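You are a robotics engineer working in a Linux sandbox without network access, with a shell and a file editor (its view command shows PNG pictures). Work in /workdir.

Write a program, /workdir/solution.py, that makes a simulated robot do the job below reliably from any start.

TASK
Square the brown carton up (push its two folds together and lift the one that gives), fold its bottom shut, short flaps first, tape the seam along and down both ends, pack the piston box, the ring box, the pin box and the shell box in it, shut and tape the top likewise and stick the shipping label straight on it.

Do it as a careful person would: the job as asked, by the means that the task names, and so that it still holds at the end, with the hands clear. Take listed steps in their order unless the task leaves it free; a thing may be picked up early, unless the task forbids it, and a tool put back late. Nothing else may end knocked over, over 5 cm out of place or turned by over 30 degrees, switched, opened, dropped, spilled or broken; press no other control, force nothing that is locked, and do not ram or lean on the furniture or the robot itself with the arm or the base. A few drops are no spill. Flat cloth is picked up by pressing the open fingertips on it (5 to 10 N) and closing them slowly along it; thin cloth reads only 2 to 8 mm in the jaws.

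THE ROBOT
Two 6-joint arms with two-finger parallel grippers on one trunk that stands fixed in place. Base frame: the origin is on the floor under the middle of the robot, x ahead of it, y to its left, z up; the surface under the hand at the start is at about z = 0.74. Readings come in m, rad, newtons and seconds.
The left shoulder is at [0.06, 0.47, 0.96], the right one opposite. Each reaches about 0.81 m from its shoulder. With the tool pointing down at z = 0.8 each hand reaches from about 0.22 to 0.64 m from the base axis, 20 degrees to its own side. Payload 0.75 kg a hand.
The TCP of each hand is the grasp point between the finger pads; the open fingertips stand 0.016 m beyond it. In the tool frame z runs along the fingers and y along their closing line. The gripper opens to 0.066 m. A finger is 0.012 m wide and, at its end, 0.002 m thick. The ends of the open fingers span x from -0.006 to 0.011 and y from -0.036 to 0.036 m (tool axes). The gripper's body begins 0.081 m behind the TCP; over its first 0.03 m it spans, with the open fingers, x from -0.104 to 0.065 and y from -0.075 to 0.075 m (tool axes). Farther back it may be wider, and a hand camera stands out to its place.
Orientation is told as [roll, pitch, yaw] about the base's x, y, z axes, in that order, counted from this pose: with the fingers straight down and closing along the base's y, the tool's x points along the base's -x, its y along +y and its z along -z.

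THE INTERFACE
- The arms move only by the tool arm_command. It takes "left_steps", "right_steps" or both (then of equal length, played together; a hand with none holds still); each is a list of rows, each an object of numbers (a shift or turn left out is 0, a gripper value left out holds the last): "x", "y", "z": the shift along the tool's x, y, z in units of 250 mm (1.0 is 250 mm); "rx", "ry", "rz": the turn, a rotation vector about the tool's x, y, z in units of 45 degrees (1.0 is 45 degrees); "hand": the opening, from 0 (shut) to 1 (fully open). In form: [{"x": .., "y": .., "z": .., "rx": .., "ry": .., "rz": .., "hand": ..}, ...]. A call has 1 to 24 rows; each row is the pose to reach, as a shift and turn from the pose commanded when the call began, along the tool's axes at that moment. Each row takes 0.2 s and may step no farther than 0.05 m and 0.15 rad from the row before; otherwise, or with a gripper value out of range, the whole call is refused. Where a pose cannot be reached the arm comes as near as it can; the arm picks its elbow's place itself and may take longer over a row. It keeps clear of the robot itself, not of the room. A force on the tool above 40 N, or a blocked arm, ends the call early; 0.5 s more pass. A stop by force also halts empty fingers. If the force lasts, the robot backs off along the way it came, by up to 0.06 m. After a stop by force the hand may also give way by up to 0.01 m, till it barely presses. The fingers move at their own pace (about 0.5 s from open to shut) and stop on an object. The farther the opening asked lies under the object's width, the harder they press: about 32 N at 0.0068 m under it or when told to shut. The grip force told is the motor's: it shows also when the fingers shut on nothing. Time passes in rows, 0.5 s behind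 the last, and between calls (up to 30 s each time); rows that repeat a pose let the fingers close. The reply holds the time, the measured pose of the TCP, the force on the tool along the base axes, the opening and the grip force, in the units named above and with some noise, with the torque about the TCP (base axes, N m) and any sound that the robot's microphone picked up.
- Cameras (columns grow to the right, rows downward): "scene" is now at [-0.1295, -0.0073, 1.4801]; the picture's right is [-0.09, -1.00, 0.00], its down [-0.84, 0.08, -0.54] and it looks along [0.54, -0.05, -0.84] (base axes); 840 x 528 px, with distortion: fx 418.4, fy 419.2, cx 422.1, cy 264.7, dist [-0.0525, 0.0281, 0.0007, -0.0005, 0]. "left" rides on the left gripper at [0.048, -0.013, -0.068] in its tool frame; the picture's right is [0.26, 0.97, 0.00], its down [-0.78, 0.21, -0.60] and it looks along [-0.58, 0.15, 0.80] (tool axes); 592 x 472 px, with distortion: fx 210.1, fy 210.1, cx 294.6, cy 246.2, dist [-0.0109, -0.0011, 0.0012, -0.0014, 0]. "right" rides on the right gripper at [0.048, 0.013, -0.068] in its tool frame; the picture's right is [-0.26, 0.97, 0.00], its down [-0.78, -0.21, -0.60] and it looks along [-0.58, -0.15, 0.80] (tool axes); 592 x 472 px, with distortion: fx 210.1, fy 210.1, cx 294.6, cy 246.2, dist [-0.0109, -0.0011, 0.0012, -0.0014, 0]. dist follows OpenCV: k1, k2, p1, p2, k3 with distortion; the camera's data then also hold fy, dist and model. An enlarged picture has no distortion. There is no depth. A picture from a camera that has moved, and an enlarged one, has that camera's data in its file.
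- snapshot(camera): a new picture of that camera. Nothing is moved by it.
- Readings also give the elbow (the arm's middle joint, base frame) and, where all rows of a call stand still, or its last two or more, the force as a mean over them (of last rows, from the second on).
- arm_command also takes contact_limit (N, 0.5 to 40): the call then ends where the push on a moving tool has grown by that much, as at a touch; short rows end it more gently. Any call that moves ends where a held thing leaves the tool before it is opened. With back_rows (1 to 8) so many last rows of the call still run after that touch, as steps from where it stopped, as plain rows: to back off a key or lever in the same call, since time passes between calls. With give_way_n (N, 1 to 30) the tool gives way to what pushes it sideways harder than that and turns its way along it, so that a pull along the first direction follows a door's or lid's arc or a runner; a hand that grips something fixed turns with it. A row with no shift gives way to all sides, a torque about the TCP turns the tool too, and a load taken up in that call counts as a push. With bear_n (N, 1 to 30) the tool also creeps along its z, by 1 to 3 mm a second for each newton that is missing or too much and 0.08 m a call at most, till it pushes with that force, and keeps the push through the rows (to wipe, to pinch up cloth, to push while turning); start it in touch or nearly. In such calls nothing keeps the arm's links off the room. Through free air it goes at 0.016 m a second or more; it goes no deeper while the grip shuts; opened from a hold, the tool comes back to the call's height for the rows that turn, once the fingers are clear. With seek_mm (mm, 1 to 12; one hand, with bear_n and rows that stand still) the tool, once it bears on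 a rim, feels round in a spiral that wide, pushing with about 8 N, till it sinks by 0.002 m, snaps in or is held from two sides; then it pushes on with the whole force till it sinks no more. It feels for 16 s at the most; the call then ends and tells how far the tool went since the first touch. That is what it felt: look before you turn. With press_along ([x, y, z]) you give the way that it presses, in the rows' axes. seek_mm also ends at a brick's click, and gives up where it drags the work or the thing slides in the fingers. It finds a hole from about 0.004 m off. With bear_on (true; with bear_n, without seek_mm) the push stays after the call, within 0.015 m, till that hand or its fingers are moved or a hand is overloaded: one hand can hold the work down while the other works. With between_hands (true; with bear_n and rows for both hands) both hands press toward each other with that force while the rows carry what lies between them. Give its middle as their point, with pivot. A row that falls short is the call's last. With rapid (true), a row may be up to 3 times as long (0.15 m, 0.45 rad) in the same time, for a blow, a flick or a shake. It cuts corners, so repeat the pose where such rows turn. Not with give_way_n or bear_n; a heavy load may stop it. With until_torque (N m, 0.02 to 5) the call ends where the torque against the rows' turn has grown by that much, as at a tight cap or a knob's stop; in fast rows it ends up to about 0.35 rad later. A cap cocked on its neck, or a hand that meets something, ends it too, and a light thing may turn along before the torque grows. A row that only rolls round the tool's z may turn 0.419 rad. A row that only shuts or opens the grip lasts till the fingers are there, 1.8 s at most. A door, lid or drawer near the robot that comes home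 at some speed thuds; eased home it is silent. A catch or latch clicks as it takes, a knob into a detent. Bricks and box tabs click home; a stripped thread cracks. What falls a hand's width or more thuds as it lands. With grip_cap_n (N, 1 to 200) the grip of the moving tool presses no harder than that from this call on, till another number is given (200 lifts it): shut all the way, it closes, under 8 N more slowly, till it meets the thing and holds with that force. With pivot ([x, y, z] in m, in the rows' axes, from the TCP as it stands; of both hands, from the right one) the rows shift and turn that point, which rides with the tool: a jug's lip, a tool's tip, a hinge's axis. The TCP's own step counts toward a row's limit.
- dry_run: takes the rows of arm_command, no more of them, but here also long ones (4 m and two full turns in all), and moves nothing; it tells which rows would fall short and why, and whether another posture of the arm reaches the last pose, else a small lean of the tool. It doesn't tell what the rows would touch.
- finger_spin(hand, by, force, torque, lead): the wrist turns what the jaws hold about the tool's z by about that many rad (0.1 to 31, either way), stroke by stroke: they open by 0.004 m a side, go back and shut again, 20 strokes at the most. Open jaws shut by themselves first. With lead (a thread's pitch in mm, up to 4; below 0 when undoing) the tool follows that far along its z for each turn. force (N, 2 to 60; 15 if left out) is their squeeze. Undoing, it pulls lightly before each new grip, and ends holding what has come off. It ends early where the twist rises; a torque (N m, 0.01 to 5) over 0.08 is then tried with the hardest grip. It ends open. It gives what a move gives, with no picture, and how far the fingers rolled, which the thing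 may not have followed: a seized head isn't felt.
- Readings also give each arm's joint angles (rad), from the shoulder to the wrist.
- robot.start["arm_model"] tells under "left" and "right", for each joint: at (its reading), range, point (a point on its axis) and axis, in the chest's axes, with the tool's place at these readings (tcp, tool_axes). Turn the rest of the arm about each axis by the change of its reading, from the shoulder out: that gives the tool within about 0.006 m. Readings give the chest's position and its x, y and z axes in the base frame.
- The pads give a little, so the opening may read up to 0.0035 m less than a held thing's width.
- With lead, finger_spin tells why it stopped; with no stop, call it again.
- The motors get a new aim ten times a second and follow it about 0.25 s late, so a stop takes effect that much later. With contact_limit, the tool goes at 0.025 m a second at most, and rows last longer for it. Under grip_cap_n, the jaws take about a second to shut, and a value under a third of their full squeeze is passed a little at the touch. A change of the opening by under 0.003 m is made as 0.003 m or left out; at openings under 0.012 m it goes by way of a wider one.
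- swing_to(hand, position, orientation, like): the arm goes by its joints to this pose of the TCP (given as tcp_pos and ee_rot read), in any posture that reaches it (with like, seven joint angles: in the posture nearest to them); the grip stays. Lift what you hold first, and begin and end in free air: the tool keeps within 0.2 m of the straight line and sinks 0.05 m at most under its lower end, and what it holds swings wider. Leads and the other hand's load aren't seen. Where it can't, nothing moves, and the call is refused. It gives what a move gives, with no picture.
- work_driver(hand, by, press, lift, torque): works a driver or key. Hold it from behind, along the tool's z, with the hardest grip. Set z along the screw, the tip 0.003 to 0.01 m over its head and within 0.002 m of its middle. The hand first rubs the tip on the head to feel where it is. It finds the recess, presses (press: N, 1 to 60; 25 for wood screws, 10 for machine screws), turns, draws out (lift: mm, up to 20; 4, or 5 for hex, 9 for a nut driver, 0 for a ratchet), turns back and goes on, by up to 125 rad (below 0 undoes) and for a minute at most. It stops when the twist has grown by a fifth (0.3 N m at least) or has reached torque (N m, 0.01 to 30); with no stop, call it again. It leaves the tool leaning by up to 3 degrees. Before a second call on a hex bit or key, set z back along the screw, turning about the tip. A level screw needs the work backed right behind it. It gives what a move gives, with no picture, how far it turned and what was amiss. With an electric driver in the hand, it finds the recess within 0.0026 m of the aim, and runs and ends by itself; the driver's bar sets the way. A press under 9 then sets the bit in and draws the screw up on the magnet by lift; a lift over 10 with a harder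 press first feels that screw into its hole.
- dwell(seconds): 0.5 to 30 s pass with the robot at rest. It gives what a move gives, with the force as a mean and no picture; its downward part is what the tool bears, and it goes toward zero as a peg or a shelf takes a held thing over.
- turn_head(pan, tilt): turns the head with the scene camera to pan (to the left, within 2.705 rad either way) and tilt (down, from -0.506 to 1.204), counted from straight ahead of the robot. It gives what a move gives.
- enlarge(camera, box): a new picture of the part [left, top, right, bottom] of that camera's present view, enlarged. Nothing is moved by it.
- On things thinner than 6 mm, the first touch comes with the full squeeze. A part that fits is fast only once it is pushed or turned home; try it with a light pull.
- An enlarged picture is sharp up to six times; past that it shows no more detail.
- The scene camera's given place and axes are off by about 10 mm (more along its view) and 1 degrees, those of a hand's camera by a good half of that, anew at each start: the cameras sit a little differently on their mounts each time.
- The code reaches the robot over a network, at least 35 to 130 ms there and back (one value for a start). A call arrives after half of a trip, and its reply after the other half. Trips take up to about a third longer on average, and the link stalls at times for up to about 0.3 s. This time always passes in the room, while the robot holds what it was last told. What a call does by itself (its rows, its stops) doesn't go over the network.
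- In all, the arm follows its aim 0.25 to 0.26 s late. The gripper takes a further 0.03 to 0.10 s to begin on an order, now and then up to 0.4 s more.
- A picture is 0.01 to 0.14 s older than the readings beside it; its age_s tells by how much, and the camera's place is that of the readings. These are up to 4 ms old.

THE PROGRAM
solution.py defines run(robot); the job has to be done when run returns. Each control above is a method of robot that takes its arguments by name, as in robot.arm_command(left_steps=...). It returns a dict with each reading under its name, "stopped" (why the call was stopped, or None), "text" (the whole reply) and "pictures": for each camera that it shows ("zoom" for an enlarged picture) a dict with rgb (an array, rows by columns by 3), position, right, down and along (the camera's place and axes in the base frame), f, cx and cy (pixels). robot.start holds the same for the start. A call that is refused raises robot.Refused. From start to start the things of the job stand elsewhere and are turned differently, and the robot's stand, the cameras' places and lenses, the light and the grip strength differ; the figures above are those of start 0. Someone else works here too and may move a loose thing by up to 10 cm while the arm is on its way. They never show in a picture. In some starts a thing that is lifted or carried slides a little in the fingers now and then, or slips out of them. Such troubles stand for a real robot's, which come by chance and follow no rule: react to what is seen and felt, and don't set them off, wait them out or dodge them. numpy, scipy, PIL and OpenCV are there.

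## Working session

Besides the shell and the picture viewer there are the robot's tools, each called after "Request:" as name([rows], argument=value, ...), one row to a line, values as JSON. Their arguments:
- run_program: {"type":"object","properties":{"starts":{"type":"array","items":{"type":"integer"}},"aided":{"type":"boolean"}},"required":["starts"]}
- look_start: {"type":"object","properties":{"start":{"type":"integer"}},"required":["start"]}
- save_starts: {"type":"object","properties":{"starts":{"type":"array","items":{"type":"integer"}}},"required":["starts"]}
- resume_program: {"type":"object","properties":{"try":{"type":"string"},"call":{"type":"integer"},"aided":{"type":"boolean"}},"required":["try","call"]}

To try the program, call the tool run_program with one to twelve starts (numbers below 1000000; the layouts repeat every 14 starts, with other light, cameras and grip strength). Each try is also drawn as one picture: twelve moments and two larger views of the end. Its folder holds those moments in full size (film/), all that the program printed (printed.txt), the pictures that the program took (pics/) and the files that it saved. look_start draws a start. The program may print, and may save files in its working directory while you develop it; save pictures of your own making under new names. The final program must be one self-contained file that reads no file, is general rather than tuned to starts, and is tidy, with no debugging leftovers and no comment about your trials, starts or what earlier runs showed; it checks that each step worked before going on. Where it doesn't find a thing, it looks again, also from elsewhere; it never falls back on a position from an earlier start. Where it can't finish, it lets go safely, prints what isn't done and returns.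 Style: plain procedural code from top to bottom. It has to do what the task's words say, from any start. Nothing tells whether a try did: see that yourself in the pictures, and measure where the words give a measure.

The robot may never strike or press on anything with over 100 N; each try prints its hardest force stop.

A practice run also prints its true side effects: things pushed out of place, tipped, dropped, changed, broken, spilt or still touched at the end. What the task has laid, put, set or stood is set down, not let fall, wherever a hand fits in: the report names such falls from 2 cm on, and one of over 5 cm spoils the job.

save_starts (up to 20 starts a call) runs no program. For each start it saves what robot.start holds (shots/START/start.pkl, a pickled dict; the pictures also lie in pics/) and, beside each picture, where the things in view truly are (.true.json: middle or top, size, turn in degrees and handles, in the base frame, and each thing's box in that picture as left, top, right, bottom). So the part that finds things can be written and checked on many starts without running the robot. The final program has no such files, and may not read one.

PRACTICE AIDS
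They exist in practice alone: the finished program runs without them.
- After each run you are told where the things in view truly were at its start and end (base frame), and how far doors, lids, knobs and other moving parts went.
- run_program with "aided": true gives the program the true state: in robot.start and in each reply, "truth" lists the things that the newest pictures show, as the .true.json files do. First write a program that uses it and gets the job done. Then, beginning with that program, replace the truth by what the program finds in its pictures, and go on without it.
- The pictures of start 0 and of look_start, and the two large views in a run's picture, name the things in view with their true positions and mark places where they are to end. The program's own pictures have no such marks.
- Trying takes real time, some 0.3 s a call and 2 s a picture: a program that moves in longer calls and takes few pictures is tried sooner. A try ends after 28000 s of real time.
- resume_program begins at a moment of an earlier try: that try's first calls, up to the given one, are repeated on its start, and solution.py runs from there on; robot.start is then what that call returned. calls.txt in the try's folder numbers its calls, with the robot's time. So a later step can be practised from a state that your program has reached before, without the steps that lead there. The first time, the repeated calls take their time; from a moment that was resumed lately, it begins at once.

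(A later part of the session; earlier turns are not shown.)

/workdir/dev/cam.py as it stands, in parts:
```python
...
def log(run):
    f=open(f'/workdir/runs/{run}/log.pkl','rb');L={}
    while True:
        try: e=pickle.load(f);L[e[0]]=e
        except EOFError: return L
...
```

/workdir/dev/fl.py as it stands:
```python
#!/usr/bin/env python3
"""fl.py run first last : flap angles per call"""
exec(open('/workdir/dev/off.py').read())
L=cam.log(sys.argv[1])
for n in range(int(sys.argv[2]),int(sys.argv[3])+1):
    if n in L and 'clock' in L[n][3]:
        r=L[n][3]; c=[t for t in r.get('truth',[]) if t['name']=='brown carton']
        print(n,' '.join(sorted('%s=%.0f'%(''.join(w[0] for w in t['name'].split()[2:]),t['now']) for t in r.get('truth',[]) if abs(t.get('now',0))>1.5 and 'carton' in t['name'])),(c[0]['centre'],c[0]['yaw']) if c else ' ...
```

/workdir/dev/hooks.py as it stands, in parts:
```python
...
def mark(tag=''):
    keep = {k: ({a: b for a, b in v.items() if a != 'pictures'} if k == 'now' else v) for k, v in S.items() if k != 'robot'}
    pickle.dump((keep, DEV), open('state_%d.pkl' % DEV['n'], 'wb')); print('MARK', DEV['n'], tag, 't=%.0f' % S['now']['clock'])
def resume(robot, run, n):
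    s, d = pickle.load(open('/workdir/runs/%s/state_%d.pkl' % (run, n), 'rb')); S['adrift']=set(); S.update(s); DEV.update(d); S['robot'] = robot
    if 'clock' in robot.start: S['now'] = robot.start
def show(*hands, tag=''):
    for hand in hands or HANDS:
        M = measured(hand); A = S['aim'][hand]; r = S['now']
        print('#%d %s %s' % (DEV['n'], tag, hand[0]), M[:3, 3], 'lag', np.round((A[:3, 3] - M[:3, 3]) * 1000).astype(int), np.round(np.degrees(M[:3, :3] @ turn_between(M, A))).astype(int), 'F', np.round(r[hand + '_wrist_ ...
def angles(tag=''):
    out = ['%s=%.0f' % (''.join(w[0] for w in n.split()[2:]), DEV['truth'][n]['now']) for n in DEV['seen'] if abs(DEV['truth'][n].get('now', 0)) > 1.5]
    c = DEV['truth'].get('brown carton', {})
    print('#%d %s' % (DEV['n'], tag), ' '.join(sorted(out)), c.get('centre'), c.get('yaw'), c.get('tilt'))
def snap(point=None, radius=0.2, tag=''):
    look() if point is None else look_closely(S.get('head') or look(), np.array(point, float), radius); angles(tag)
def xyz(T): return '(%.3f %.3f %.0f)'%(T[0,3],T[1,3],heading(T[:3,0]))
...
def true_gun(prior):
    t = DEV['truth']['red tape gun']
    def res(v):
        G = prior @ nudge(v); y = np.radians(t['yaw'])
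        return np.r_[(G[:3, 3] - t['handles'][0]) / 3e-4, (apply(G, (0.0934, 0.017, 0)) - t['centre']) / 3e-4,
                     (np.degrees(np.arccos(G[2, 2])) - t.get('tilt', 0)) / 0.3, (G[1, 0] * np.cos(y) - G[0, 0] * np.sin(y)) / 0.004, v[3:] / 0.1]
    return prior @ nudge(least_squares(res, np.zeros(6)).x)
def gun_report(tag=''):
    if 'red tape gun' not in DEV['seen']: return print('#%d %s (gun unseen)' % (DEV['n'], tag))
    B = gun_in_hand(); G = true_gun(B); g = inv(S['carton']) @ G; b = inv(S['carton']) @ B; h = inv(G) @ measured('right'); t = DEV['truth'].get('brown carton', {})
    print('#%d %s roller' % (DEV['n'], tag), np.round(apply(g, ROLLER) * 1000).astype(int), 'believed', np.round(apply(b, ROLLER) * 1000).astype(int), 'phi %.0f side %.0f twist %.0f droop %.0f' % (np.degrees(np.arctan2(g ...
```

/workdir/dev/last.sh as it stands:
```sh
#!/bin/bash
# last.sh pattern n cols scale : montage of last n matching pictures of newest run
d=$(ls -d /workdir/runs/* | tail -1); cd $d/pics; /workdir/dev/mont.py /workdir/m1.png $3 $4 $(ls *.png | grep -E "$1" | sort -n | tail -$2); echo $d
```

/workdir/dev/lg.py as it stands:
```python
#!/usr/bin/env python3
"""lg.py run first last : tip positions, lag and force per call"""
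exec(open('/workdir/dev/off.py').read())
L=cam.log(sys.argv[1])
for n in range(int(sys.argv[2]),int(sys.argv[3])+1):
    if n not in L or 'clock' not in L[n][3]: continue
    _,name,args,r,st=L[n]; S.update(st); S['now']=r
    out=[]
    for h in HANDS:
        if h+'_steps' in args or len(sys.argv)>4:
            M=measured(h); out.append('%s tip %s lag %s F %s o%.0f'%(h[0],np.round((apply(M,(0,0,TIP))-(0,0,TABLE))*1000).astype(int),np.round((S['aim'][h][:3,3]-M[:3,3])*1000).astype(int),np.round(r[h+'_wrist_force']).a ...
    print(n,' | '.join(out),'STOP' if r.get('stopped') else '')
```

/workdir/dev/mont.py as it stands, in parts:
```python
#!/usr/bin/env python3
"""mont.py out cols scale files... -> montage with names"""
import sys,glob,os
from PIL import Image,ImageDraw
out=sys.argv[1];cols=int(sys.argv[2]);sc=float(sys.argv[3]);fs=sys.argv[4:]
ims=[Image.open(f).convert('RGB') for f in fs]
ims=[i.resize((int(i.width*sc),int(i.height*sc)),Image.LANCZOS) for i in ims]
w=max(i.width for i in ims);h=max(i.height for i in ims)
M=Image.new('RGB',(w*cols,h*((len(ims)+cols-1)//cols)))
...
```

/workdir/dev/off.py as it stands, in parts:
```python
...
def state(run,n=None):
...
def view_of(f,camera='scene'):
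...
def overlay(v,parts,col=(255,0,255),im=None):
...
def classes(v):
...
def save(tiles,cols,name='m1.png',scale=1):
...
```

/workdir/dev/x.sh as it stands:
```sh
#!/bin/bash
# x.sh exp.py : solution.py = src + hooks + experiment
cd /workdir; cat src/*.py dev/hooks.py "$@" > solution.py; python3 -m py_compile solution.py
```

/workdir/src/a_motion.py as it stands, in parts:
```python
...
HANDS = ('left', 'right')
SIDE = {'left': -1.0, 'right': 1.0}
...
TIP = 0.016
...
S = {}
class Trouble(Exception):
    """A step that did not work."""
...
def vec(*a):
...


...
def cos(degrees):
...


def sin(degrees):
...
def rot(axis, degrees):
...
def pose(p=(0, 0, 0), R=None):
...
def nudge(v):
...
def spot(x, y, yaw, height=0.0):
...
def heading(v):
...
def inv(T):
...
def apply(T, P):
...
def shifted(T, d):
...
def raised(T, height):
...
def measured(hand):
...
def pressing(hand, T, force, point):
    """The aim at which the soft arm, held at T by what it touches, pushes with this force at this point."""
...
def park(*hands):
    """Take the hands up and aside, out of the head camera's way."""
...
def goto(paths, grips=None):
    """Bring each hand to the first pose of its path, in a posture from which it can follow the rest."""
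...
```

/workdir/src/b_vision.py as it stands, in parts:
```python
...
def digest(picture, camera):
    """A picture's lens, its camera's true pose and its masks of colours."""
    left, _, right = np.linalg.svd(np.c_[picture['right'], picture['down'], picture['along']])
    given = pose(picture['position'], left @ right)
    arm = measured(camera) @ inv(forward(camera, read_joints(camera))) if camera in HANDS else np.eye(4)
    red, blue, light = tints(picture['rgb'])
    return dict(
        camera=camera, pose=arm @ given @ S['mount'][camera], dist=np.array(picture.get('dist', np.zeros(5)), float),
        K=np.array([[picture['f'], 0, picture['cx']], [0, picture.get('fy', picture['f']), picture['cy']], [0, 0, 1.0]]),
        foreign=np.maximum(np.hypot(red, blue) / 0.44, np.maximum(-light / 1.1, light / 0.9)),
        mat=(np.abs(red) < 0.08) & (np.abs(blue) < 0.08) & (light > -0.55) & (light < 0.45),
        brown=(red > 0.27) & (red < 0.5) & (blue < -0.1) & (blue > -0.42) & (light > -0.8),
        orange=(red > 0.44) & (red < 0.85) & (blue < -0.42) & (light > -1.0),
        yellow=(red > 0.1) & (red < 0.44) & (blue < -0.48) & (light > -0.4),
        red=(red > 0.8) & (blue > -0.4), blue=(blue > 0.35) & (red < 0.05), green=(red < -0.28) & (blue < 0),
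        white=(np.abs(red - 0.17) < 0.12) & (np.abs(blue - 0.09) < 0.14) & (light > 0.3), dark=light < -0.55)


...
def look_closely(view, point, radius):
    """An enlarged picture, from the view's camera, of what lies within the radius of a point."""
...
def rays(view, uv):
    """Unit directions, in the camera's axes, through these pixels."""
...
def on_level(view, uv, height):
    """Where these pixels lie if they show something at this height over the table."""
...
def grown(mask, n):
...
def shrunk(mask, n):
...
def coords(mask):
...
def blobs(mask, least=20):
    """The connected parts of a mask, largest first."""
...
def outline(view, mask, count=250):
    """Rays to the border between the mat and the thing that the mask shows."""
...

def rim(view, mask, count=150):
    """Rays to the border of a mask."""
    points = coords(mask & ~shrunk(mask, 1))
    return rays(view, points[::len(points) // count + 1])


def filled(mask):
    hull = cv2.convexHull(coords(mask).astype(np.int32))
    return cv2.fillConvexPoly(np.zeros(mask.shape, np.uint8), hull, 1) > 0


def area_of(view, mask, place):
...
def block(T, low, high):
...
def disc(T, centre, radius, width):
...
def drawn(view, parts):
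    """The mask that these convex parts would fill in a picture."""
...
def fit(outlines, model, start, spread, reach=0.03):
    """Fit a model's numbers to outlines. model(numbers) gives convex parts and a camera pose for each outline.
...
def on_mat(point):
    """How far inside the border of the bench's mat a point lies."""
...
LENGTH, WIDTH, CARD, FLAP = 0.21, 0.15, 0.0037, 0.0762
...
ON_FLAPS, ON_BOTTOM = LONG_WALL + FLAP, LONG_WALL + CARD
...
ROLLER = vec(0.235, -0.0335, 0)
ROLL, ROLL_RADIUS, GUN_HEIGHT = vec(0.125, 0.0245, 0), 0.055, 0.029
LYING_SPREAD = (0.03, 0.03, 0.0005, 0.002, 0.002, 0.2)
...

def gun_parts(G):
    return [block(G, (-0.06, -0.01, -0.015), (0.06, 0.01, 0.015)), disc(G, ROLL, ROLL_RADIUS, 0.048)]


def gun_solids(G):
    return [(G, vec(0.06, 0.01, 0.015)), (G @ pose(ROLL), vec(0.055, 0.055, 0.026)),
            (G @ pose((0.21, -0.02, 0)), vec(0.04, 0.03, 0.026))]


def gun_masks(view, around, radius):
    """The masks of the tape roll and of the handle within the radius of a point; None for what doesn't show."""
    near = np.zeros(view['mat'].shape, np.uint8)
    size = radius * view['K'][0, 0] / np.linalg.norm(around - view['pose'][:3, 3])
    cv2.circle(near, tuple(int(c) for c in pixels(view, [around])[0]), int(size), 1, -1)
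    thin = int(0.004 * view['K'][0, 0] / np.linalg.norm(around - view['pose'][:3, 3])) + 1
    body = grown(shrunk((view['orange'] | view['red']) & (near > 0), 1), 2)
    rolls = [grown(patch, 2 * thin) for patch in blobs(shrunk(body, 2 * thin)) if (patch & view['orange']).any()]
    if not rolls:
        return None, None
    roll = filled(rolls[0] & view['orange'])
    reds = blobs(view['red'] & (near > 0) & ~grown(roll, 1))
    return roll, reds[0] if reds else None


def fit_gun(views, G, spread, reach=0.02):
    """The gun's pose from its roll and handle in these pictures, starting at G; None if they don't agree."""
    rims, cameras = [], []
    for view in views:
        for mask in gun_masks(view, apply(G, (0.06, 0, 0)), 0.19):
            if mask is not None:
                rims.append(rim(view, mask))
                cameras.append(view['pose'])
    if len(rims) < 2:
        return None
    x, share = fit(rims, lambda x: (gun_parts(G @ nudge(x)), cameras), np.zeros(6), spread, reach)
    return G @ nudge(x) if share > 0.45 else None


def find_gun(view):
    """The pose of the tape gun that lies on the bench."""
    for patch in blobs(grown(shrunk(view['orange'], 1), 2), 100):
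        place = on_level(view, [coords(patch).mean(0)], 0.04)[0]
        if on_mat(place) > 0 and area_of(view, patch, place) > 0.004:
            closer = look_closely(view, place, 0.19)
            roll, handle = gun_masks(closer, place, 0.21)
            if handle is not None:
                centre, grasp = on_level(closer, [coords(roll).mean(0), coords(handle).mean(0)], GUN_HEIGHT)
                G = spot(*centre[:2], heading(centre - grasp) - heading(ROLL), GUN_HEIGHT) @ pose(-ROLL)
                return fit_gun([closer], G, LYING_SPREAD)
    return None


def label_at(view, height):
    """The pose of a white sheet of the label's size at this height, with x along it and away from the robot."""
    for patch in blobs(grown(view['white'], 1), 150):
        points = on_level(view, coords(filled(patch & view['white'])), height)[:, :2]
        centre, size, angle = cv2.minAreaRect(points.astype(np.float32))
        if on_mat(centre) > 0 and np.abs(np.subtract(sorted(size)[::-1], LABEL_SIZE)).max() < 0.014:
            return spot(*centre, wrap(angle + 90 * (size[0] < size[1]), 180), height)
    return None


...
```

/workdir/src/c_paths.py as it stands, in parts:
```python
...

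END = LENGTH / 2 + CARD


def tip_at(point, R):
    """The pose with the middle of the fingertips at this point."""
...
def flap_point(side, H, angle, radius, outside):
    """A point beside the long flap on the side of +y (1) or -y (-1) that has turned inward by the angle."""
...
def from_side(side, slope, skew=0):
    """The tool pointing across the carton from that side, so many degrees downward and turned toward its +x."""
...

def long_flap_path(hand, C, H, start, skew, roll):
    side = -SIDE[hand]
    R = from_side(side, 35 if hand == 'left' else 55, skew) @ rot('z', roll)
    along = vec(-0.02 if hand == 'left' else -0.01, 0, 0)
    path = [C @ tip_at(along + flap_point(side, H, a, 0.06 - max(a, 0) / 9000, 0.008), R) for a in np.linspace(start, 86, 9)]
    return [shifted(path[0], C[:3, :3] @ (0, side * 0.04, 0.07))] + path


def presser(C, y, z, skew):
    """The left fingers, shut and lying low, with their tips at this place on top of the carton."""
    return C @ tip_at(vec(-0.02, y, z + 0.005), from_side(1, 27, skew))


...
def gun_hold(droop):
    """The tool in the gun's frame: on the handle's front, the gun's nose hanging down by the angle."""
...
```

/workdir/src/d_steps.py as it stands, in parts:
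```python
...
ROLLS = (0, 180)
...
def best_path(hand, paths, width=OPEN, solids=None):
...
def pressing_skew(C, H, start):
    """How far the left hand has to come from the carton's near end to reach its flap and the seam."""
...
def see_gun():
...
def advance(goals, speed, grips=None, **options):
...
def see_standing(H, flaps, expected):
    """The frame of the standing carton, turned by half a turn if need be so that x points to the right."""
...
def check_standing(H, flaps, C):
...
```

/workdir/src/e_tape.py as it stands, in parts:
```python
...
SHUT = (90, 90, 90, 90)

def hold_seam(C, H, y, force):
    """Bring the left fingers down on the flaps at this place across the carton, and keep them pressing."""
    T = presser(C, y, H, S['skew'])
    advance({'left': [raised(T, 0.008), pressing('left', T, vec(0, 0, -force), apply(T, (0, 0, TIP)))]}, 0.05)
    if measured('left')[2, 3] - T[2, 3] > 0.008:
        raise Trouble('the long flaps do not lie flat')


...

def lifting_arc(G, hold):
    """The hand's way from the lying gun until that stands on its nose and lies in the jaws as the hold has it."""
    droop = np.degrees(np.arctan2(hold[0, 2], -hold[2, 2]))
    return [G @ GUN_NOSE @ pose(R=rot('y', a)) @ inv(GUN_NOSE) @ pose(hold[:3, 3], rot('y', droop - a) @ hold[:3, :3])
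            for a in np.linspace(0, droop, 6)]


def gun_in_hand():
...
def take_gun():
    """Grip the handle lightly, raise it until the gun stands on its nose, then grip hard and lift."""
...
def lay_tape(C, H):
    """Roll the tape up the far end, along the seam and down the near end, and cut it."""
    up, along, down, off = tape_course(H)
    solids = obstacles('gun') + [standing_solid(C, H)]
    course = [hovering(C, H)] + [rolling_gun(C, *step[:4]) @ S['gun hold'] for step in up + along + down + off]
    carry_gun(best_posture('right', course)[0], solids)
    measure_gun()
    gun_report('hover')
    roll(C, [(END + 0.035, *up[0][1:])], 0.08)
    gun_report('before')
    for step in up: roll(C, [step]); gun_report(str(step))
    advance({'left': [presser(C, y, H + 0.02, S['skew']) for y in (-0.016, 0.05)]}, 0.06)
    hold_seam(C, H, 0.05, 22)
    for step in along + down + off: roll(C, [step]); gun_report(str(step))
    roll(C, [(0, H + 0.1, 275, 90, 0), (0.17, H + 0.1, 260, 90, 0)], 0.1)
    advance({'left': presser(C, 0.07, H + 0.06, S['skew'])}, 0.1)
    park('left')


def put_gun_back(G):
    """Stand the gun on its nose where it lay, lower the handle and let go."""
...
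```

```bash
cd /workdir; dev/lg.py 043_start6 228 245; dev/fl.py 043_start6 228 245; ls runs/043_start6/pics; dev/last.sh "right|zoom" 3 3 0.7
```

```text
228 l tip [443 -37 299] lag [ 2  0 -2] F [-8  6 -3] o0 | r tip [ 216 -221  297] lag [1 0 1] F [2 3 2] o0 
231 l tip [415 -63 234] lag [-2  2 -7] F [ 7 -5  0] o0 | r tip [ 247 -195  231] lag [ 2 -2 -3] F [-1 -1  2] o0 
232 l tip [ 356 -108  198] lag [ -6   0 -12] F [ 4 -2  6] o0 | r tip [ 314 -148  196] lag [ -1  -1 -10] F [0 0 8] o0 
233 l tip [ 329 -129  182] lag [-14   0 -24] F [ 5  2 12] o0 
234 r tip [ 281 -176  265] lag [-1  2  1] F [ 2  0 -3] o0 
235 r tip [ 483 -370  525] lag [-1 -2  8] F [ 1  0 -3] o0 
240 l tip [ 310 -139  181] lag [ -6  11 -54] F [ 0  0 26] o0 
243 r tip [ 481 -423  297] lag [ -92  -41 -160] F [0 0 2] o66 
244 r tip [ 382 -463  136] lag [-2  0 -1] F [0 0 2] o66 
228 bw=93 lbf=95 lw=87 rbf=96 rw=87 ([0.279, -0.182, 0.866], -53.0)
231 bw=93 lbf=95 lw=87 rbf=96 rw=87 ([0.279, -0.182, 0.866], -53.0)
232 bbf=73 bw=93 fbf=72 lbf=95 lw=87 rbf=96 rw=87 ([0.283, -0.181, 0.866], -53.0)
233 bbf=90 btf=-2 bw=93 fbf=79 lbf=95 lw=87 rbf=96 rw=87 ([0.277, -0.187, 0.866], -53.0)
234 bbf=90 btf=-2 bw=92 fbf=40 lbf=95 lw=88 rbf=96 rw=88 ([0.275, -0.188, 0.866], -53.0)
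235 bbf=90 btf=-2 bw=92 fbf=40 lbf=95 lw=88 rbf=96 rw=88 ([0.275, -0.188, 0.866], -53.0)
240 bbf=91 bw=92 fbf=40 ftf=2 lbf=95 lw=88 rbf=101 rw=88 ([0.266, -0.197, 0.866], -51.0)
243 bbf=91 bw=92 fbf=40 ftf=2 lbf=95 lw=88 rbf=104 rw=88 ([0.266, -0.197, 0.866], -51.0)
244 bbf=91 bw=92 fbf=40 ftf=2 lbf=95 lw=88 rbf=104 rw=88 ([0.266, -0.198, 0.866], -51.0)
270_zoom.json
270_zoom.png
271_scene.json
271_scene.png
272_zoom.json
272_zoom.png
274_scene.json
274_scene.png
275_zoom.json
275_zoom.png
281_scene.json
281_scene.png
282_zoom.json
282_zoom.png
283_scene.json
283_scene.png
284_zoom.json
284_zoom.png
286_scene.json
286_scene.png
287_zoom.json
287_zoom.png
290_right.json
290_right.png
/workdir/runs/043_start6
```

View /workdir/m1.png

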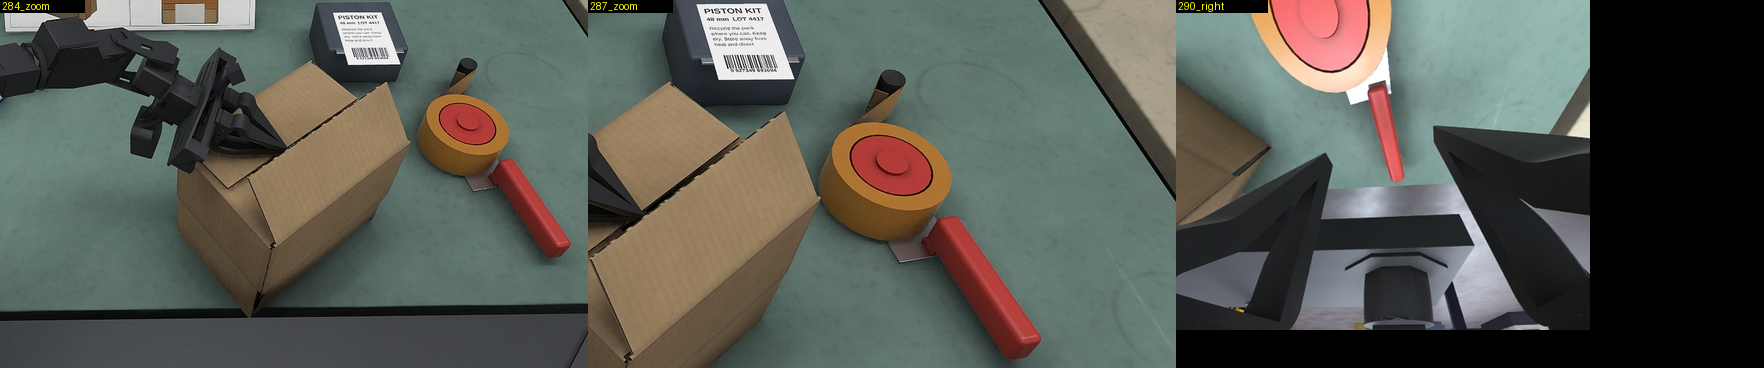

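```bash
cd /workdir; python3 - <<'E'
p='src/c_paths.py'; s=open(p).read()
a=s.index('def long_flap_path'); b=s.index('def presser')
s=s[:a]+'''def long_flap_path(hand, C, H, start, skew, roll):
    """Shut fingers come down outside the hand's long flap and follow it round until it is flat."""
    side = -SIDE[hand]
    R = from_side(side, 35 if hand == 'left' else 55, skew) @ rot('z', roll)
    path = [C @ tip_at(flap_point(side, H, a, 0.06 - max(a, 0) / 5000, 0.008) - (0.02, 0, 0), R)
            for a in (start, start / 2, *FOLDING)]
    return [shifted(path[0], C[:3, :3] @ (0, side * 0.04, 0.07))] + path


'''+s[b:]
s=s.replace("END = LENGTH / 2 + CARD\n","END = LENGTH / 2 + CARD\nFOLDING = (10, 25, 40, 55, 70, 80, 90)\n")
open(p,'w').write(s)
p='src/e_tape.py'; s=open(p).read()
a=s.index('def hold_seam'); b=s.index('def lifting_arc')
s=s[:a]+'''def pushing(hand, T, force):
    return pressing(hand, T, force, apply(T, (0, 0, TIP)))


def hold_seam(C, H, before, y):
    """Lift the left fingers, take them across the carton from one place to another, and keep them pressing there."""
    T = presser(C, y, H, S['skew'])
    advance({'left': [presser(C, before, H + 0.014, S['skew']), raised(T, 0.014), raised(T, 0.004),
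                      pushing('left', T, vec(0, 0, -20))]}, 0.05)
    if measured('left')[2, 3] - T[2, 3] > 0.009:
        raise Trouble('the long flaps do not lie flat')


def fold_long_flaps(H, flaps):
    """Fold both long flaps down and leave the left fingers pressing on the seam."""
    C = see_standing(H, flaps, S['carton'])
    start = min(*S['flaps'][[0, 2]], 0) - 20
    S['skew'] = pressing_skew(C, H, start)
    paths = {'left': long_flap_path('left', C, H, start, S['skew'], 0),
             'right': best_path('right', [long_flap_path('right', C, H, start, skew, roll)
                                          for skew in (0, 20, -20) for roll in ROLLS], 0)}
    goto({'left': paths['left'] + [presser(C, y, H, S['skew']) for y in (-0.016, 0.05)], 'right': paths['right']},
         dict.fromkeys(HANDS, 0))
    check_standing(H, flaps, C)
    advance({hand: paths[hand][1:3] for hand in HANDS}, 0.08)
    advance({hand: [pushing(hand, T, (4 + a / 12) * C[:3, :3] @ (0, SIDE[hand] * cos(a), -sin(a)))
                    for a, T in zip(FOLDING, paths[hand][3:])] for hand in HANDS}, 0.05)
    if measured('right')[2, 3] - paths['right'][-1][2, 3] > 0.008:
        raise Trouble('the long flaps are jammed')
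    hold_seam(C, H, 0.033, -0.016)
    advance({'right': [raised(paths['right'][-1], 0.01), shifted(paths['right'][-1], C[:3, :3] @ (0, -0.04, 0.08))]}, 0.1)
    park('right')
    see_standing(H, SHUT, C)
    if min(S['flaps'][[0, 2]]) < 75:
        raise Trouble('a long flap sprang open')
    return C


'''+s[b:]
s=s.replace('''    advance({'left': [presser(C, y, H + 0.02, S['skew']) for y in (-0.016, 0.05)]}, 0.06)
    hold_seam(C, H, 0.05, 22)''','''    hold_seam(C, H, -0.016, 0.05)''')
open(p,'w').write(s)

p='src/b_vision.py'; s=open(p).read()
a=s.index('def fit_gun'); b=s.index('def find_gun')
s=s[:a]+'''def fit_gun(views, G, spread, reach=0.02):
    """The gun's pose from its roll and handle in these pictures, starting at G; None if they don't agree."""
    rims, cameras = [], []
    for view in views:
        roll, _ = gun_masks(view, apply(G, (0.06, 0, 0)), 0.19)
        handle, body = (drawn(view, [part]) for part in gun_parts(G))
        reds = [patch for patch in blobs(view['red']) if (patch & handle).sum() > (patch & body).sum()]
        for mask in reds[:1] + [roll] * (roll is not None):
            rims.append(rim(view, mask))
            cameras.append(view['pose'])
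    if not rims:
        return None
    x, share = fit(rims, lambda x: (gun_parts(G @ nudge(x)), cameras), np.zeros(6), spread, reach)
    return G @ nudge(x) if share > 0.45 else None


'''+s[b:]
open(p,'w').write(s)
E
cat > dev/e1.py <<'E'
def rep(t):
    C=S['carton']; print(t, xyz(C), 'flaps', S['flaps'], 'shear %.1f'%S['shear']); angles()
def run(robot):
    resume(robot,'042_start6',225)
    H=ON_FLAPS
    fold_long_flaps(H,(0,95,0,95)); rep('long'); show('left'); C=S['carton']; mark('long')
    G=take_gun(); gun_report('taken'); S['G']=G; print(xyz(G)); mark('gun')
    lay_tape(C,H); mark('taped')
    put_gun_back(G); print(xyz(see_gun())); snap(apply(C,(0,0,H)),0.16); mark('back')
E
dev/x.sh dev/e1.py
```

```text
(no output)
```

Request:
resume_program(try="042_start6", call=225, aided=true)

```text
start 6: the program crashed; ended at 437 s after 27 calls; force stops 0; side effects: pk carton back bottom is still touched; pk carton front bottom is still touched; pk gun is still touched; picture: runs/044_start6/film.png
truly, at the start (base frame, m): brown carton middle [0.415, 0.035, 0.742], turned -90.0 degrees; piston box middle [0.56, 0.275, 0.766], turned -33.0 degrees; brown carton inside top [0.37, 0.035, 0.818], turned -90.0 degrees; ring box middle [0.335, 0.339, 0.75], turned -177.0 degrees; pin box middle [0.611, 0.187, 0.752], turned -18.0 degrees; shell box middle [0.448, 0.37, 0.754], turned -120.0 degrees; shipping label middle [0.615, -0.31, 0.815], turned -90.0 degrees; brown carton back bottom flap middle [0.326, -0.115, 0.751], turned to 0.0 degrees (shut 90.0, open 0.0); brown carton back wall middle [0.415, -0.115, 0.751], turned to 178.0 degrees (shut 90.0, open 0.0); brown carton front bottom flap middle [0.326, 0.035, 0.742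], turned to 0.0 degrees (shut 90.0, open 0.0); brown carton left bottom flap middle [0.33, 0.065, 0.748], turned to 0.0 degrees (shut 90.0, open 0.0); brown carton left wall middle [0.415, 0.065, 0.748], turned to 2.0 degrees (shut 90.0, open 0.0); brown carton back top flap middle [0.504, -0.115, 0.751], turned to 0.0 degrees (shut 90.0, open 0.0); brown carton front top flap middle [0.504, 0.035, 0.742], turned to 0.0 degrees (shut 90.0, open 0.0); brown carton left top flap middle [0.5, 0.065, 0.748], turned to 0.0 degrees (shut 90.0, open 0.0); label feeder middle [0.641, -0.31, 0.777], turned -90.0 degrees
truly, at the end (base frame, m): brown carton middle [0.272, -0.188, 0.866], turned -53.0 degrees; piston box middle [0.56, 0.275, 0.766], turned -33.0 degrees; brown carton inside top [0.334, -0.142, 0.911], turned -53.0 degrees; ring box middle [0.366, 0.398, 0.75], turned 32.0 degrees; pin box middle [0.611, 0.187, 0.752], turned -18.0 degrees; shell box middle [0.469, 0.404, 0.754], turned 36.0 degrees; shipping label middle [0.615, -0.31, 0.815], turned -90.0 degrees; brown carton back bottom flap middle [0.366, -0.12, 0.916], turned to 90.6 degrees (shut 90.0, open 0.0); brown carton left bottom flap middle [0.292, -0.086, 0.899], turned to 111.2 degrees (shut 90.0, open 0.0); brown carton front bottom flap middle [0.303, -0.165, 0.916], turned to 91.4 degrees (shut 90.0, open 0.0); red tape gun middle [0.513, -0.378, 1.062], turned 113.0 degrees; brown carton back wall middle [0.397, -0.097, 0.866], turned to 90.9 degrees (shut 90.0, open 0.0); brown carton left wall middle [0.271, -0.057, 0.866], turned to 89.1 degrees (shut 90.0, open 0.0); brown carton right bottom flap middle [0.376, -0.198, 0.904], turned to 104.2 degrees (shut 90.0, open 0.0); brown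 carton right wall middle [0.398, -0.228, 0.866], turned to 89.1 degrees (shut 90.0, open 0.0); brown carton left top flap middle [0.271, -0.057, 0.781], turned to -0.1 degrees (shut 90.0, open 0.0)
truly, parts that move: brown carton back bottom flap turns from 90 (shut) to 0 (open) degrees: 0 at the start, 0 to 90.6 on the way, 90.6 at the end; brown carton back wall turns from 90 (shut) to 0 (open) degrees: 178 at the start, 90.9 to 178 on the way, 90.9 at the end; brown carton front bottom flap turns from 90 (shut) to 0 (open) degrees: 0 at the start, 0 to 91.4 on the way, 91.4 at the end; brown carton left bottom flap turns from 90 (shut) to 0 (open) degrees: 0 at the start, 0 to 111.2 on the way, 111.2 at the end; brown carton left wall turns from 90 (shut) to 0 (open) degrees: 2 at the start, 2 to 89.1 on the way, 89.1 at the end; brown carton back top flap turns from 90 (shut) to 0 (open) degrees: 0 at the start, -5.1 to 0.1 on the way, -4.9 at the end; brown carton front top flap turns from 90 (shut) to 0 (open) degrees: 0 at the start, 0 to 6.4 on the way, 6 at the end; brown carton left top flap turns from 90 (shut) to 0 (open) degrees: 0 at the start, -0.1 to 0 on the way, -0.1 at the end
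long (0.331 -0.146 -53) flaps [89.945 89.977 91.725 89.975] shear 87.6
#237  bbf=90 btf=-5 bw=91 fbf=91 lbf=111 lw=89 rbf=103 rw=89 [0.272, -0.188, 0.866] -53.0 90
#237  l [ 0.322 -0.119  0.927] lag [ -6  11 -53] [ 5  1 -1] F [ 3 -3 26] o 0.0 
MARK 237 long t=404
#247 taken roller [415  34 143] believed [413  24 148] phi 293 side 37 twist 25 droop 47 [0.272, -0.188, 0.866] -53.0
(0.338 -0.472 10)
MARK 247 gun t=429
Traceback (most recent call last):
  File "solution.py", line 1681, in run
    lay_tape(C,H); mark('taped')
    ~~~~~~~~^^^^^
  File "solution.py", line 1596, in lay_tape
    measure_gun()
    ~~~~~~~~~~~^^
  File "solution.py", line 1562, in measure_gun
    raise Trouble('the tape gun does not lie right in the hand')
<run_path>.Trouble: the tape gun does not lie right in the hand
```

```bash
cd /workdir; dev/lg.py 044_start6 228 252; dev/fl.py 044_start6 228 238; ls runs/044_start6/pics | tail -8; dev/last.sh "right|zoom|scene" 3 3 0.8
```

```text
228 l tip [443 -37 300] lag [ 2  0 -2] F [-8  6 -3] o0 | r tip [ 211 -213  297] lag [0 0 1] F [2 4 2] o0 
231 l tip [406 -69 232] lag [-1  2 -1] F [ 8 -7 -1] o0 | r tip [ 250 -181  234] lag [ 1 -2 -2] F [-3 -5 -2] o0 
232 l tip [ 355 -103  182] lag [ -1   6 -29] F [ 1 -2 15] o0 | r tip [ 299 -149  181] lag [ -3  -5 -13] F [ 1  4 13] o0 
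233 l tip [ 317 -132  182] lag [ -6  11 -54] F [ 4 -6 22] o0 
234 r tip [ 269 -172  262] lag [-1  2  1] F [ 1  1 -4] o0 
235 r tip [ 482 -377  527] lag [ 0 -1  6] F [ 2  0 -2] o0 
240 r tip [ 482 -425  299] lag [ -93  -38 -161] F [-1  1  1] o66 
241 r tip [ 381 -463  137] lag [ 0  0 -3] F [0 0 2] o66 
243 r tip [ 378 -465   16] lag [-3  0 -2] F [1 0 2] o66 
244 r tip [ 377 -465   14] lag [-1  0  0] F [0 0 4] o22 
245 r tip [ 458 -450  154] lag [-1 -1 -2] F [-6 -1 -3] o22 
246 r tip [ 459 -450  153] lag [-2 -1 -1] F [-6  0 -4] o22 
247 r tip [ 459 -450  272] lag [-2 -1  0] F [ 0  0 -7] o22 
248 r tip [ 463 -348  382] lag [ 54 -29 -14] F [-5  0 -6] o22 
249 r tip [ 519 -375  374] lag [ 0 -1 -4] F [-3  0 -5] o22 
228 bw=93 lbf=95 lw=87 rbf=96 rw=87 ([0.279, -0.182, 0.866], -53.0)
231 bw=93 lbf=95 lw=87 rbf=96 rw=87 ([0.279, -0.182, 0.866], -53.0)
232 bbf=91 btf=-5 bw=91 fbf=90 ftf=6 lbf=95 lw=89 rbf=96 rw=89 ([0.273, -0.187, 0.866], -53.0)
233 bbf=90 bw=91 fbf=91 ftf=6 lbf=108 lw=89 rbf=101 rw=89 ([0.272, -0.188, 0.866], -53.0)
234 bbf=90 btf=-5 bw=91 fbf=91 lbf=111 lw=89 rbf=103 rw=89 ([0.272, -0.188, 0.866], -53.0)
235 bbf=90 btf=-5 bw=91 fbf=91 lbf=111 lw=89 rbf=103 rw=89 ([0.272, -0.188, 0.866], -53.0)
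288_right.json
288_right.png
297_scene.json
297_scene.png
298_zoom.json
298_zoom.png
299_right.json
299_right.png
/workdir/runs/044_start6
```

View /workdir/m1.png

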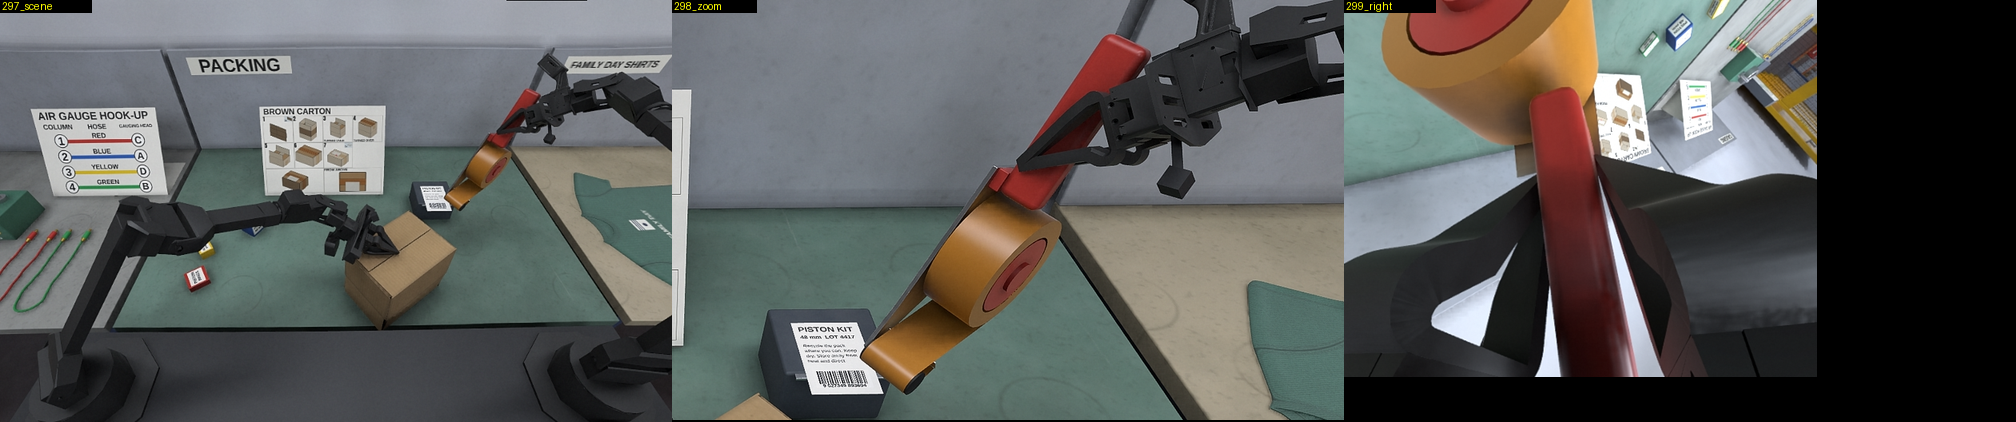

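```bash
cd /workdir; python3 - <<'E'
p='src/b_vision.py'; s=open(p).read()
a=s.index('def rim('); b=s.index('def filled')
s=s[:a]+'''def rim(view, mask, count=200):
    """Rays to the border of a mask, except where the black fingers or the picture's edge cut it off."""
    hidden = grown(shrunk(view['dark'] & ~mask, 2), 5)
    hidden[:3], hidden[-3:], hidden[:, :3], hidden[:, -3:] = True, True, True, True
    points = coords(mask & ~shrunk(mask, 1) & ~hidden)
    return rays(view, points[::len(points) // count + 1])


'''+s[b:]
a=s.index('def gun_parts'); b=s.index('def gun_solids')
s=s[:a]+'''def gun_parts(G):
    """The handle, the roll, the roller and the tape between the two."""
    strip = apply(G, [(x, y, z) for x, y in ((0.15, -0.024), (0.235, -0.0455), (0.235, -0.044)) for z in (-0.024, 0.024)])
    return [block(G, (-0.06, -0.01, -0.015), (0.06, 0.01, 0.015)), disc(G, ROLL, ROLL_RADIUS, 0.048),
            disc(G, ROLLER, 0.012, 0.048), strip]


'''+s[b:]
open(p,'w').write(s)
E
cat > dev/t2.py <<'E'
exec(open('/workdir/dev/off.py').read())
exec(open('/workdir/dev/hooks.py').read().split("from scipy.optimize")[1].join(["from scipy.optimize",""]))
DEV=state('044_start6',247); L=cam.log('044_start6'); n=max(L); 
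k=max(i for i in L if 'clock' in L[i][3]); S['now']=L[k][3]; S.update(L[k][4])
for i in sorted(L):
    DEV['truth'].update({t['name']:t for t in L[i][3].get('truth',[])})
G=true_gun(gun_in_hand())
vs=[view_of('runs/044_start6/pics/298_zoom.png'),view_of('runs/044_start6/pics/299_right.png','right')]
t=[overlay(v,gun_parts(G)) for v in vs]+[classes(v) for v in vs]
v=view_of('runs/043_start6/pics/287_zoom.png'); t.append(overlay(v,gun_parts(spot(0.338,-0.472,10,GUN_HEIGHT))))
save(t,3,scale=0.8)
E
python3 dev/t2.py
```

```text
(no output)
```

View /workdir/m1.png

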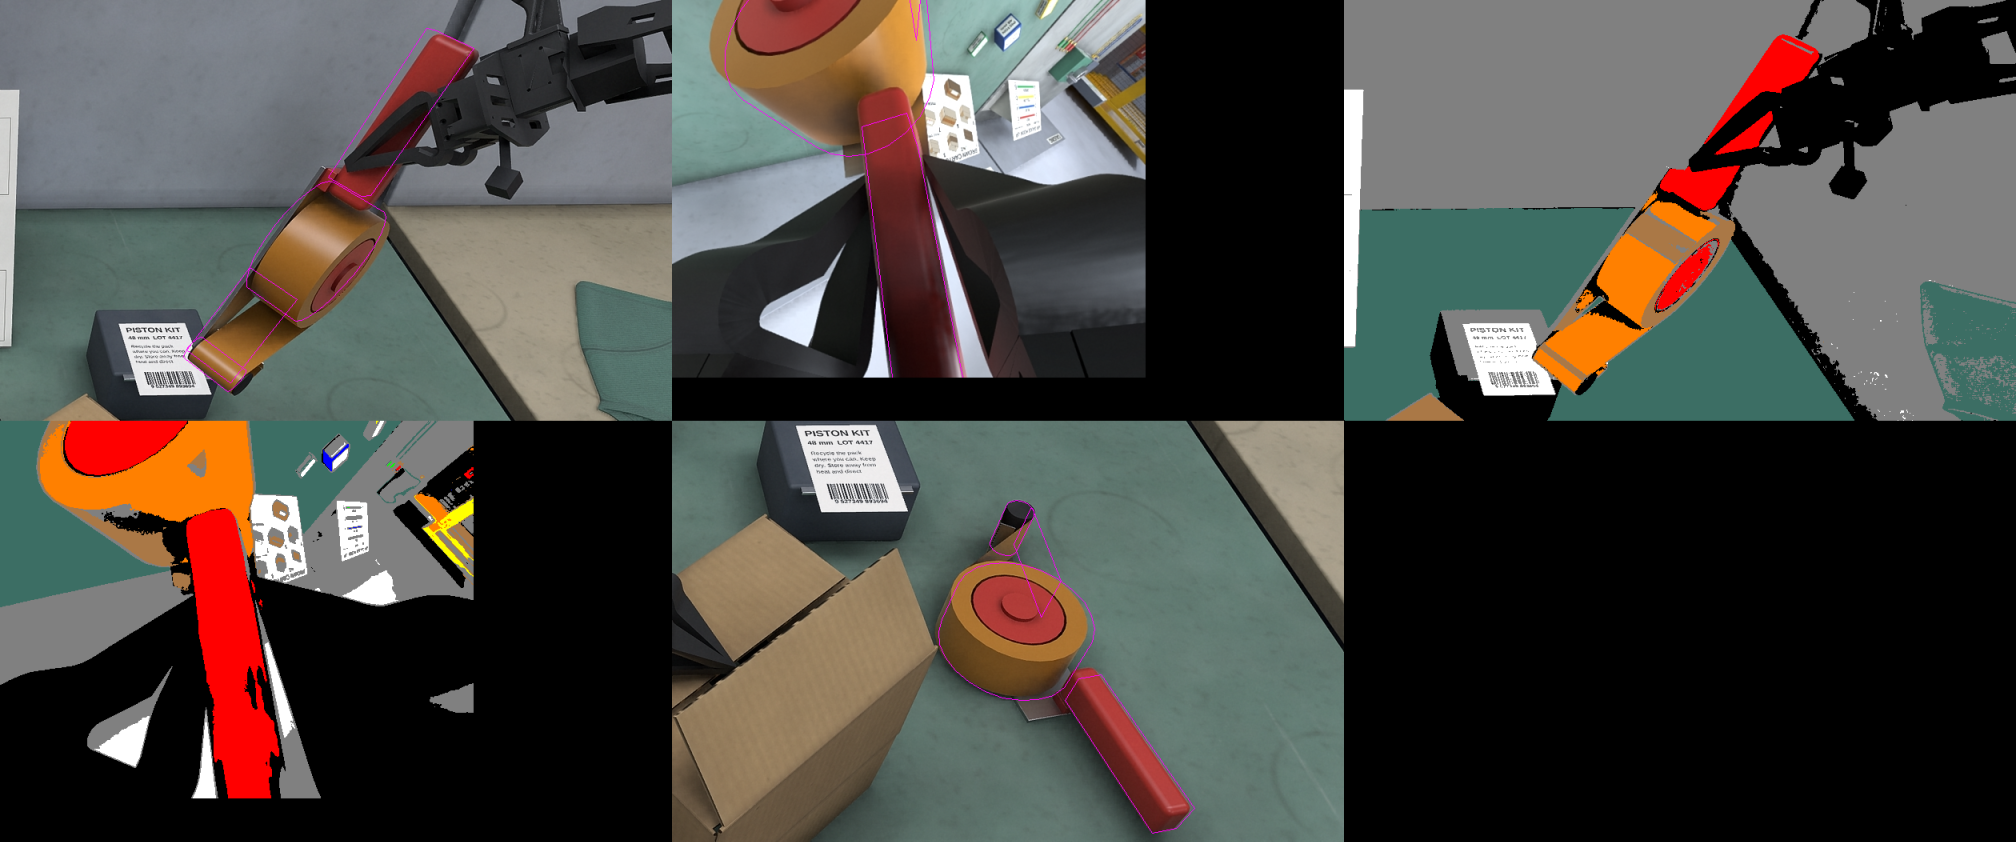

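```bash
cd /workdir; python3 - <<'E'
p='src/b_vision.py'; s=open(p).read()
a=s.index('def rim('); b=s.index('def filled')
s=s[:a]+'''def rim(view, mask, near, count=250):
    """Rays to a mask's border within an area, except where the black fingers or the picture's edge cut it off."""
    hidden = grown(shrunk(view['dark'] & ~mask, 2), 5)
    hidden[:3], hidden[-3:], hidden[:, :3], hidden[:, -3:] = True, True, True, True
    points = coords(mask & ~shrunk(mask, 1) & near & ~hidden)
    return rays(view, points[::len(points) // count + 1])


'''+s[b:]
s=s.replace("((0.15, -0.024), (0.235, -0.0455), (0.235, -0.044))","((0.166, 0.061), (0.244, -0.0255), (0.243, -0.0265))")
s=s.replace("red=(red > 0.8) & (blue > -0.4), blue","warm=red - blue > 0.45, red=(red > 0.8) & (blue > -0.4), blue")
a=s.index('def gun_masks'); b=s.index('def label_at')
s=s[:a]+'''def fit_gun(views, G, spread, reach=0.02):
    """The gun's pose from its outline in these pictures, starting at G; None if they don't agree."""
    rims = []
    for view in views:
        size = reach * view['K'][0, 0] / np.linalg.norm(apply(G, ROLL) - view['pose'][:3, 3])
        solid = shrunk(grown(grown(shrunk(view['warm'], 1), 1), 2), 2)
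        rims.append(rim(view, solid, grown(drawn(view, gun_parts(G)), int(size))))
    if min(len(directions) for directions in rims) < 40:
        return None
    x, share = fit(rims, lambda x: (gun_parts(G @ nudge(x)), [view['pose'] for view in views]), np.zeros(6), spread, reach)
    DEV['share'] = share
    return G @ nudge(x) if share > 0.45 else None


def find_gun(view):
    """The pose of the tape gun that lies on the bench: first from its roll and its handle, then from its outline."""
    for patch in blobs(grown(shrunk(view['orange'], 1), 2), 100):
        place = on_level(view, [coords(patch).mean(0)], 0.04)[0]
        if on_mat(place) > 0 and area_of(view, patch, place) > 0.004:
            closer = look_closely(view, place, 0.19)
            rolls = blobs(grown(shrunk(closer['orange'] | closer['red'], 10), 10) & closer['orange'], 300)
            roll = filled(rolls[0]) if rolls else closer['red']
            for handle in blobs(closer['red'] & ~grown(roll, 2), 300):
                centre, grasp = on_level(closer, [coords(roll).mean(0), coords(handle).mean(0)], GUN_HEIGHT)
                if abs(np.linalg.norm(centre - grasp) - np.linalg.norm(ROLL)) < 0.03:
                    G = spot(*centre[:2], heading(centre - grasp) - heading(ROLL), GUN_HEIGHT) @ pose(-ROLL)
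                    return fit_gun([closer], G, LYING_SPREAD)
    return None


'''+s[b:]
open(p,'w').write(s)
E
cat > dev/t2.py <<'E'
exec(open('/workdir/dev/off.py').read())
exec(open('/workdir/dev/hooks.py').read().split("from scipy.optimize")[1].join(["from scipy.optimize",""]))
DEV=state('044_start6',247); L=cam.log('044_start6'); n=max(L); 
k=max(i for i in L if 'clock' in L[i][3]); S['now']=L[k][3]; S.update(L[k][4])
for i in sorted(L):
    DEV['truth'].update({t['name']:t for t in L[i][3].get('truth',[])})
Gt=true_gun(gun_in_hand()); G0=gun_in_hand()
vs=[view_of('runs/044_start6/pics/298_zoom.png'),view_of('runs/044_start6/pics/299_right.png','right')]
def rp(G): h=inv(G)@measured('right'); print(np.round((apply(G,ROLLER)-apply(Gt,ROLLER))*1000), h[:3,3], np.degrees(np.arctan2(h[0,2],-h[2,2])), DEV.get('share'))
rp(Gt); rp(G0)
for sub in (vs[:1],vs[1:],vs):
  for d in (0,-12,12):
    G=fit_gun(sub,measured('right')@inv(gun_hold(45+d)),(0.006, 0.003, 0.006, 0.04, 0.2, 0.04),0.03); rp(G)
t=[overlay(v,gun_parts(G)) for v in vs]+[np.dstack([v['warm']]*3).astype(np.uint8)*255 for v in vs]
v=view_of('runs/043_start6/pics/287_zoom.png'); G=fit_gun([v],spot(0.338,-0.472,10,GUN_HEIGHT),LYING_SPREAD); print(xyz(G) if 0 else G[:3,3],DEV['share']); t.append(overlay(v,gun_parts(G)))
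L=cam.log('043_start6');k=max(i for i in L if 'clock' in L[i][3]); S['now']=L[k][3]; S.update(L[k][4])
v=view_of('runs/043_start6/pics/290_right.png','right'); G=fit_gun([v],G,LYING_SPREAD,0.01); print(G[:3,3],DEV['share']); t.append(overlay(v,gun_parts(G)))
save(t,3,scale=0.7)
E
python3 dev/t2.py
```

```text
[0. 0. 0.] [ 0.032  0.    -0.   ] 49.4262223285032 None
[ -9. -10.   5.] [ 0.038 -0.     0.002] 45.0 None
[ 1. -5. -3.] [ 0.031 -0.002 -0.006] 50.092227571771474 0.7767857142857143Traceback (most recent call last):
  File "/workdir/dev/t2.py", line 13, in <module>
    G=fit_gun(sub,measured('right')@inv(gun_hold(45+d)),(0.006, 0.003, 0.006, 0.04, 0.2, 0.04),0.03); rp(G)
                                                                                                      ~~^^^
  File "/workdir/dev/t2.py", line 9, in rp
    def rp(G): h=inv(G)@measured('right'); print(np.round((apply(G,ROLLER)-apply(Gt,ROLLER))*1000), h[:3,3], np.degrees(np.arctan2(h[0,2],-h[2,2])), DEV.get('share'))
                 ~~~^^^
  File "/workdir/src/a_motion.py", line 80, in inv
    return pose(-T[:3, :3].T @ T[:3, 3], T[:3, :3].T)
                 ~^^^^^^^^
TypeError: 'NoneType' object is not subscriptable
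```

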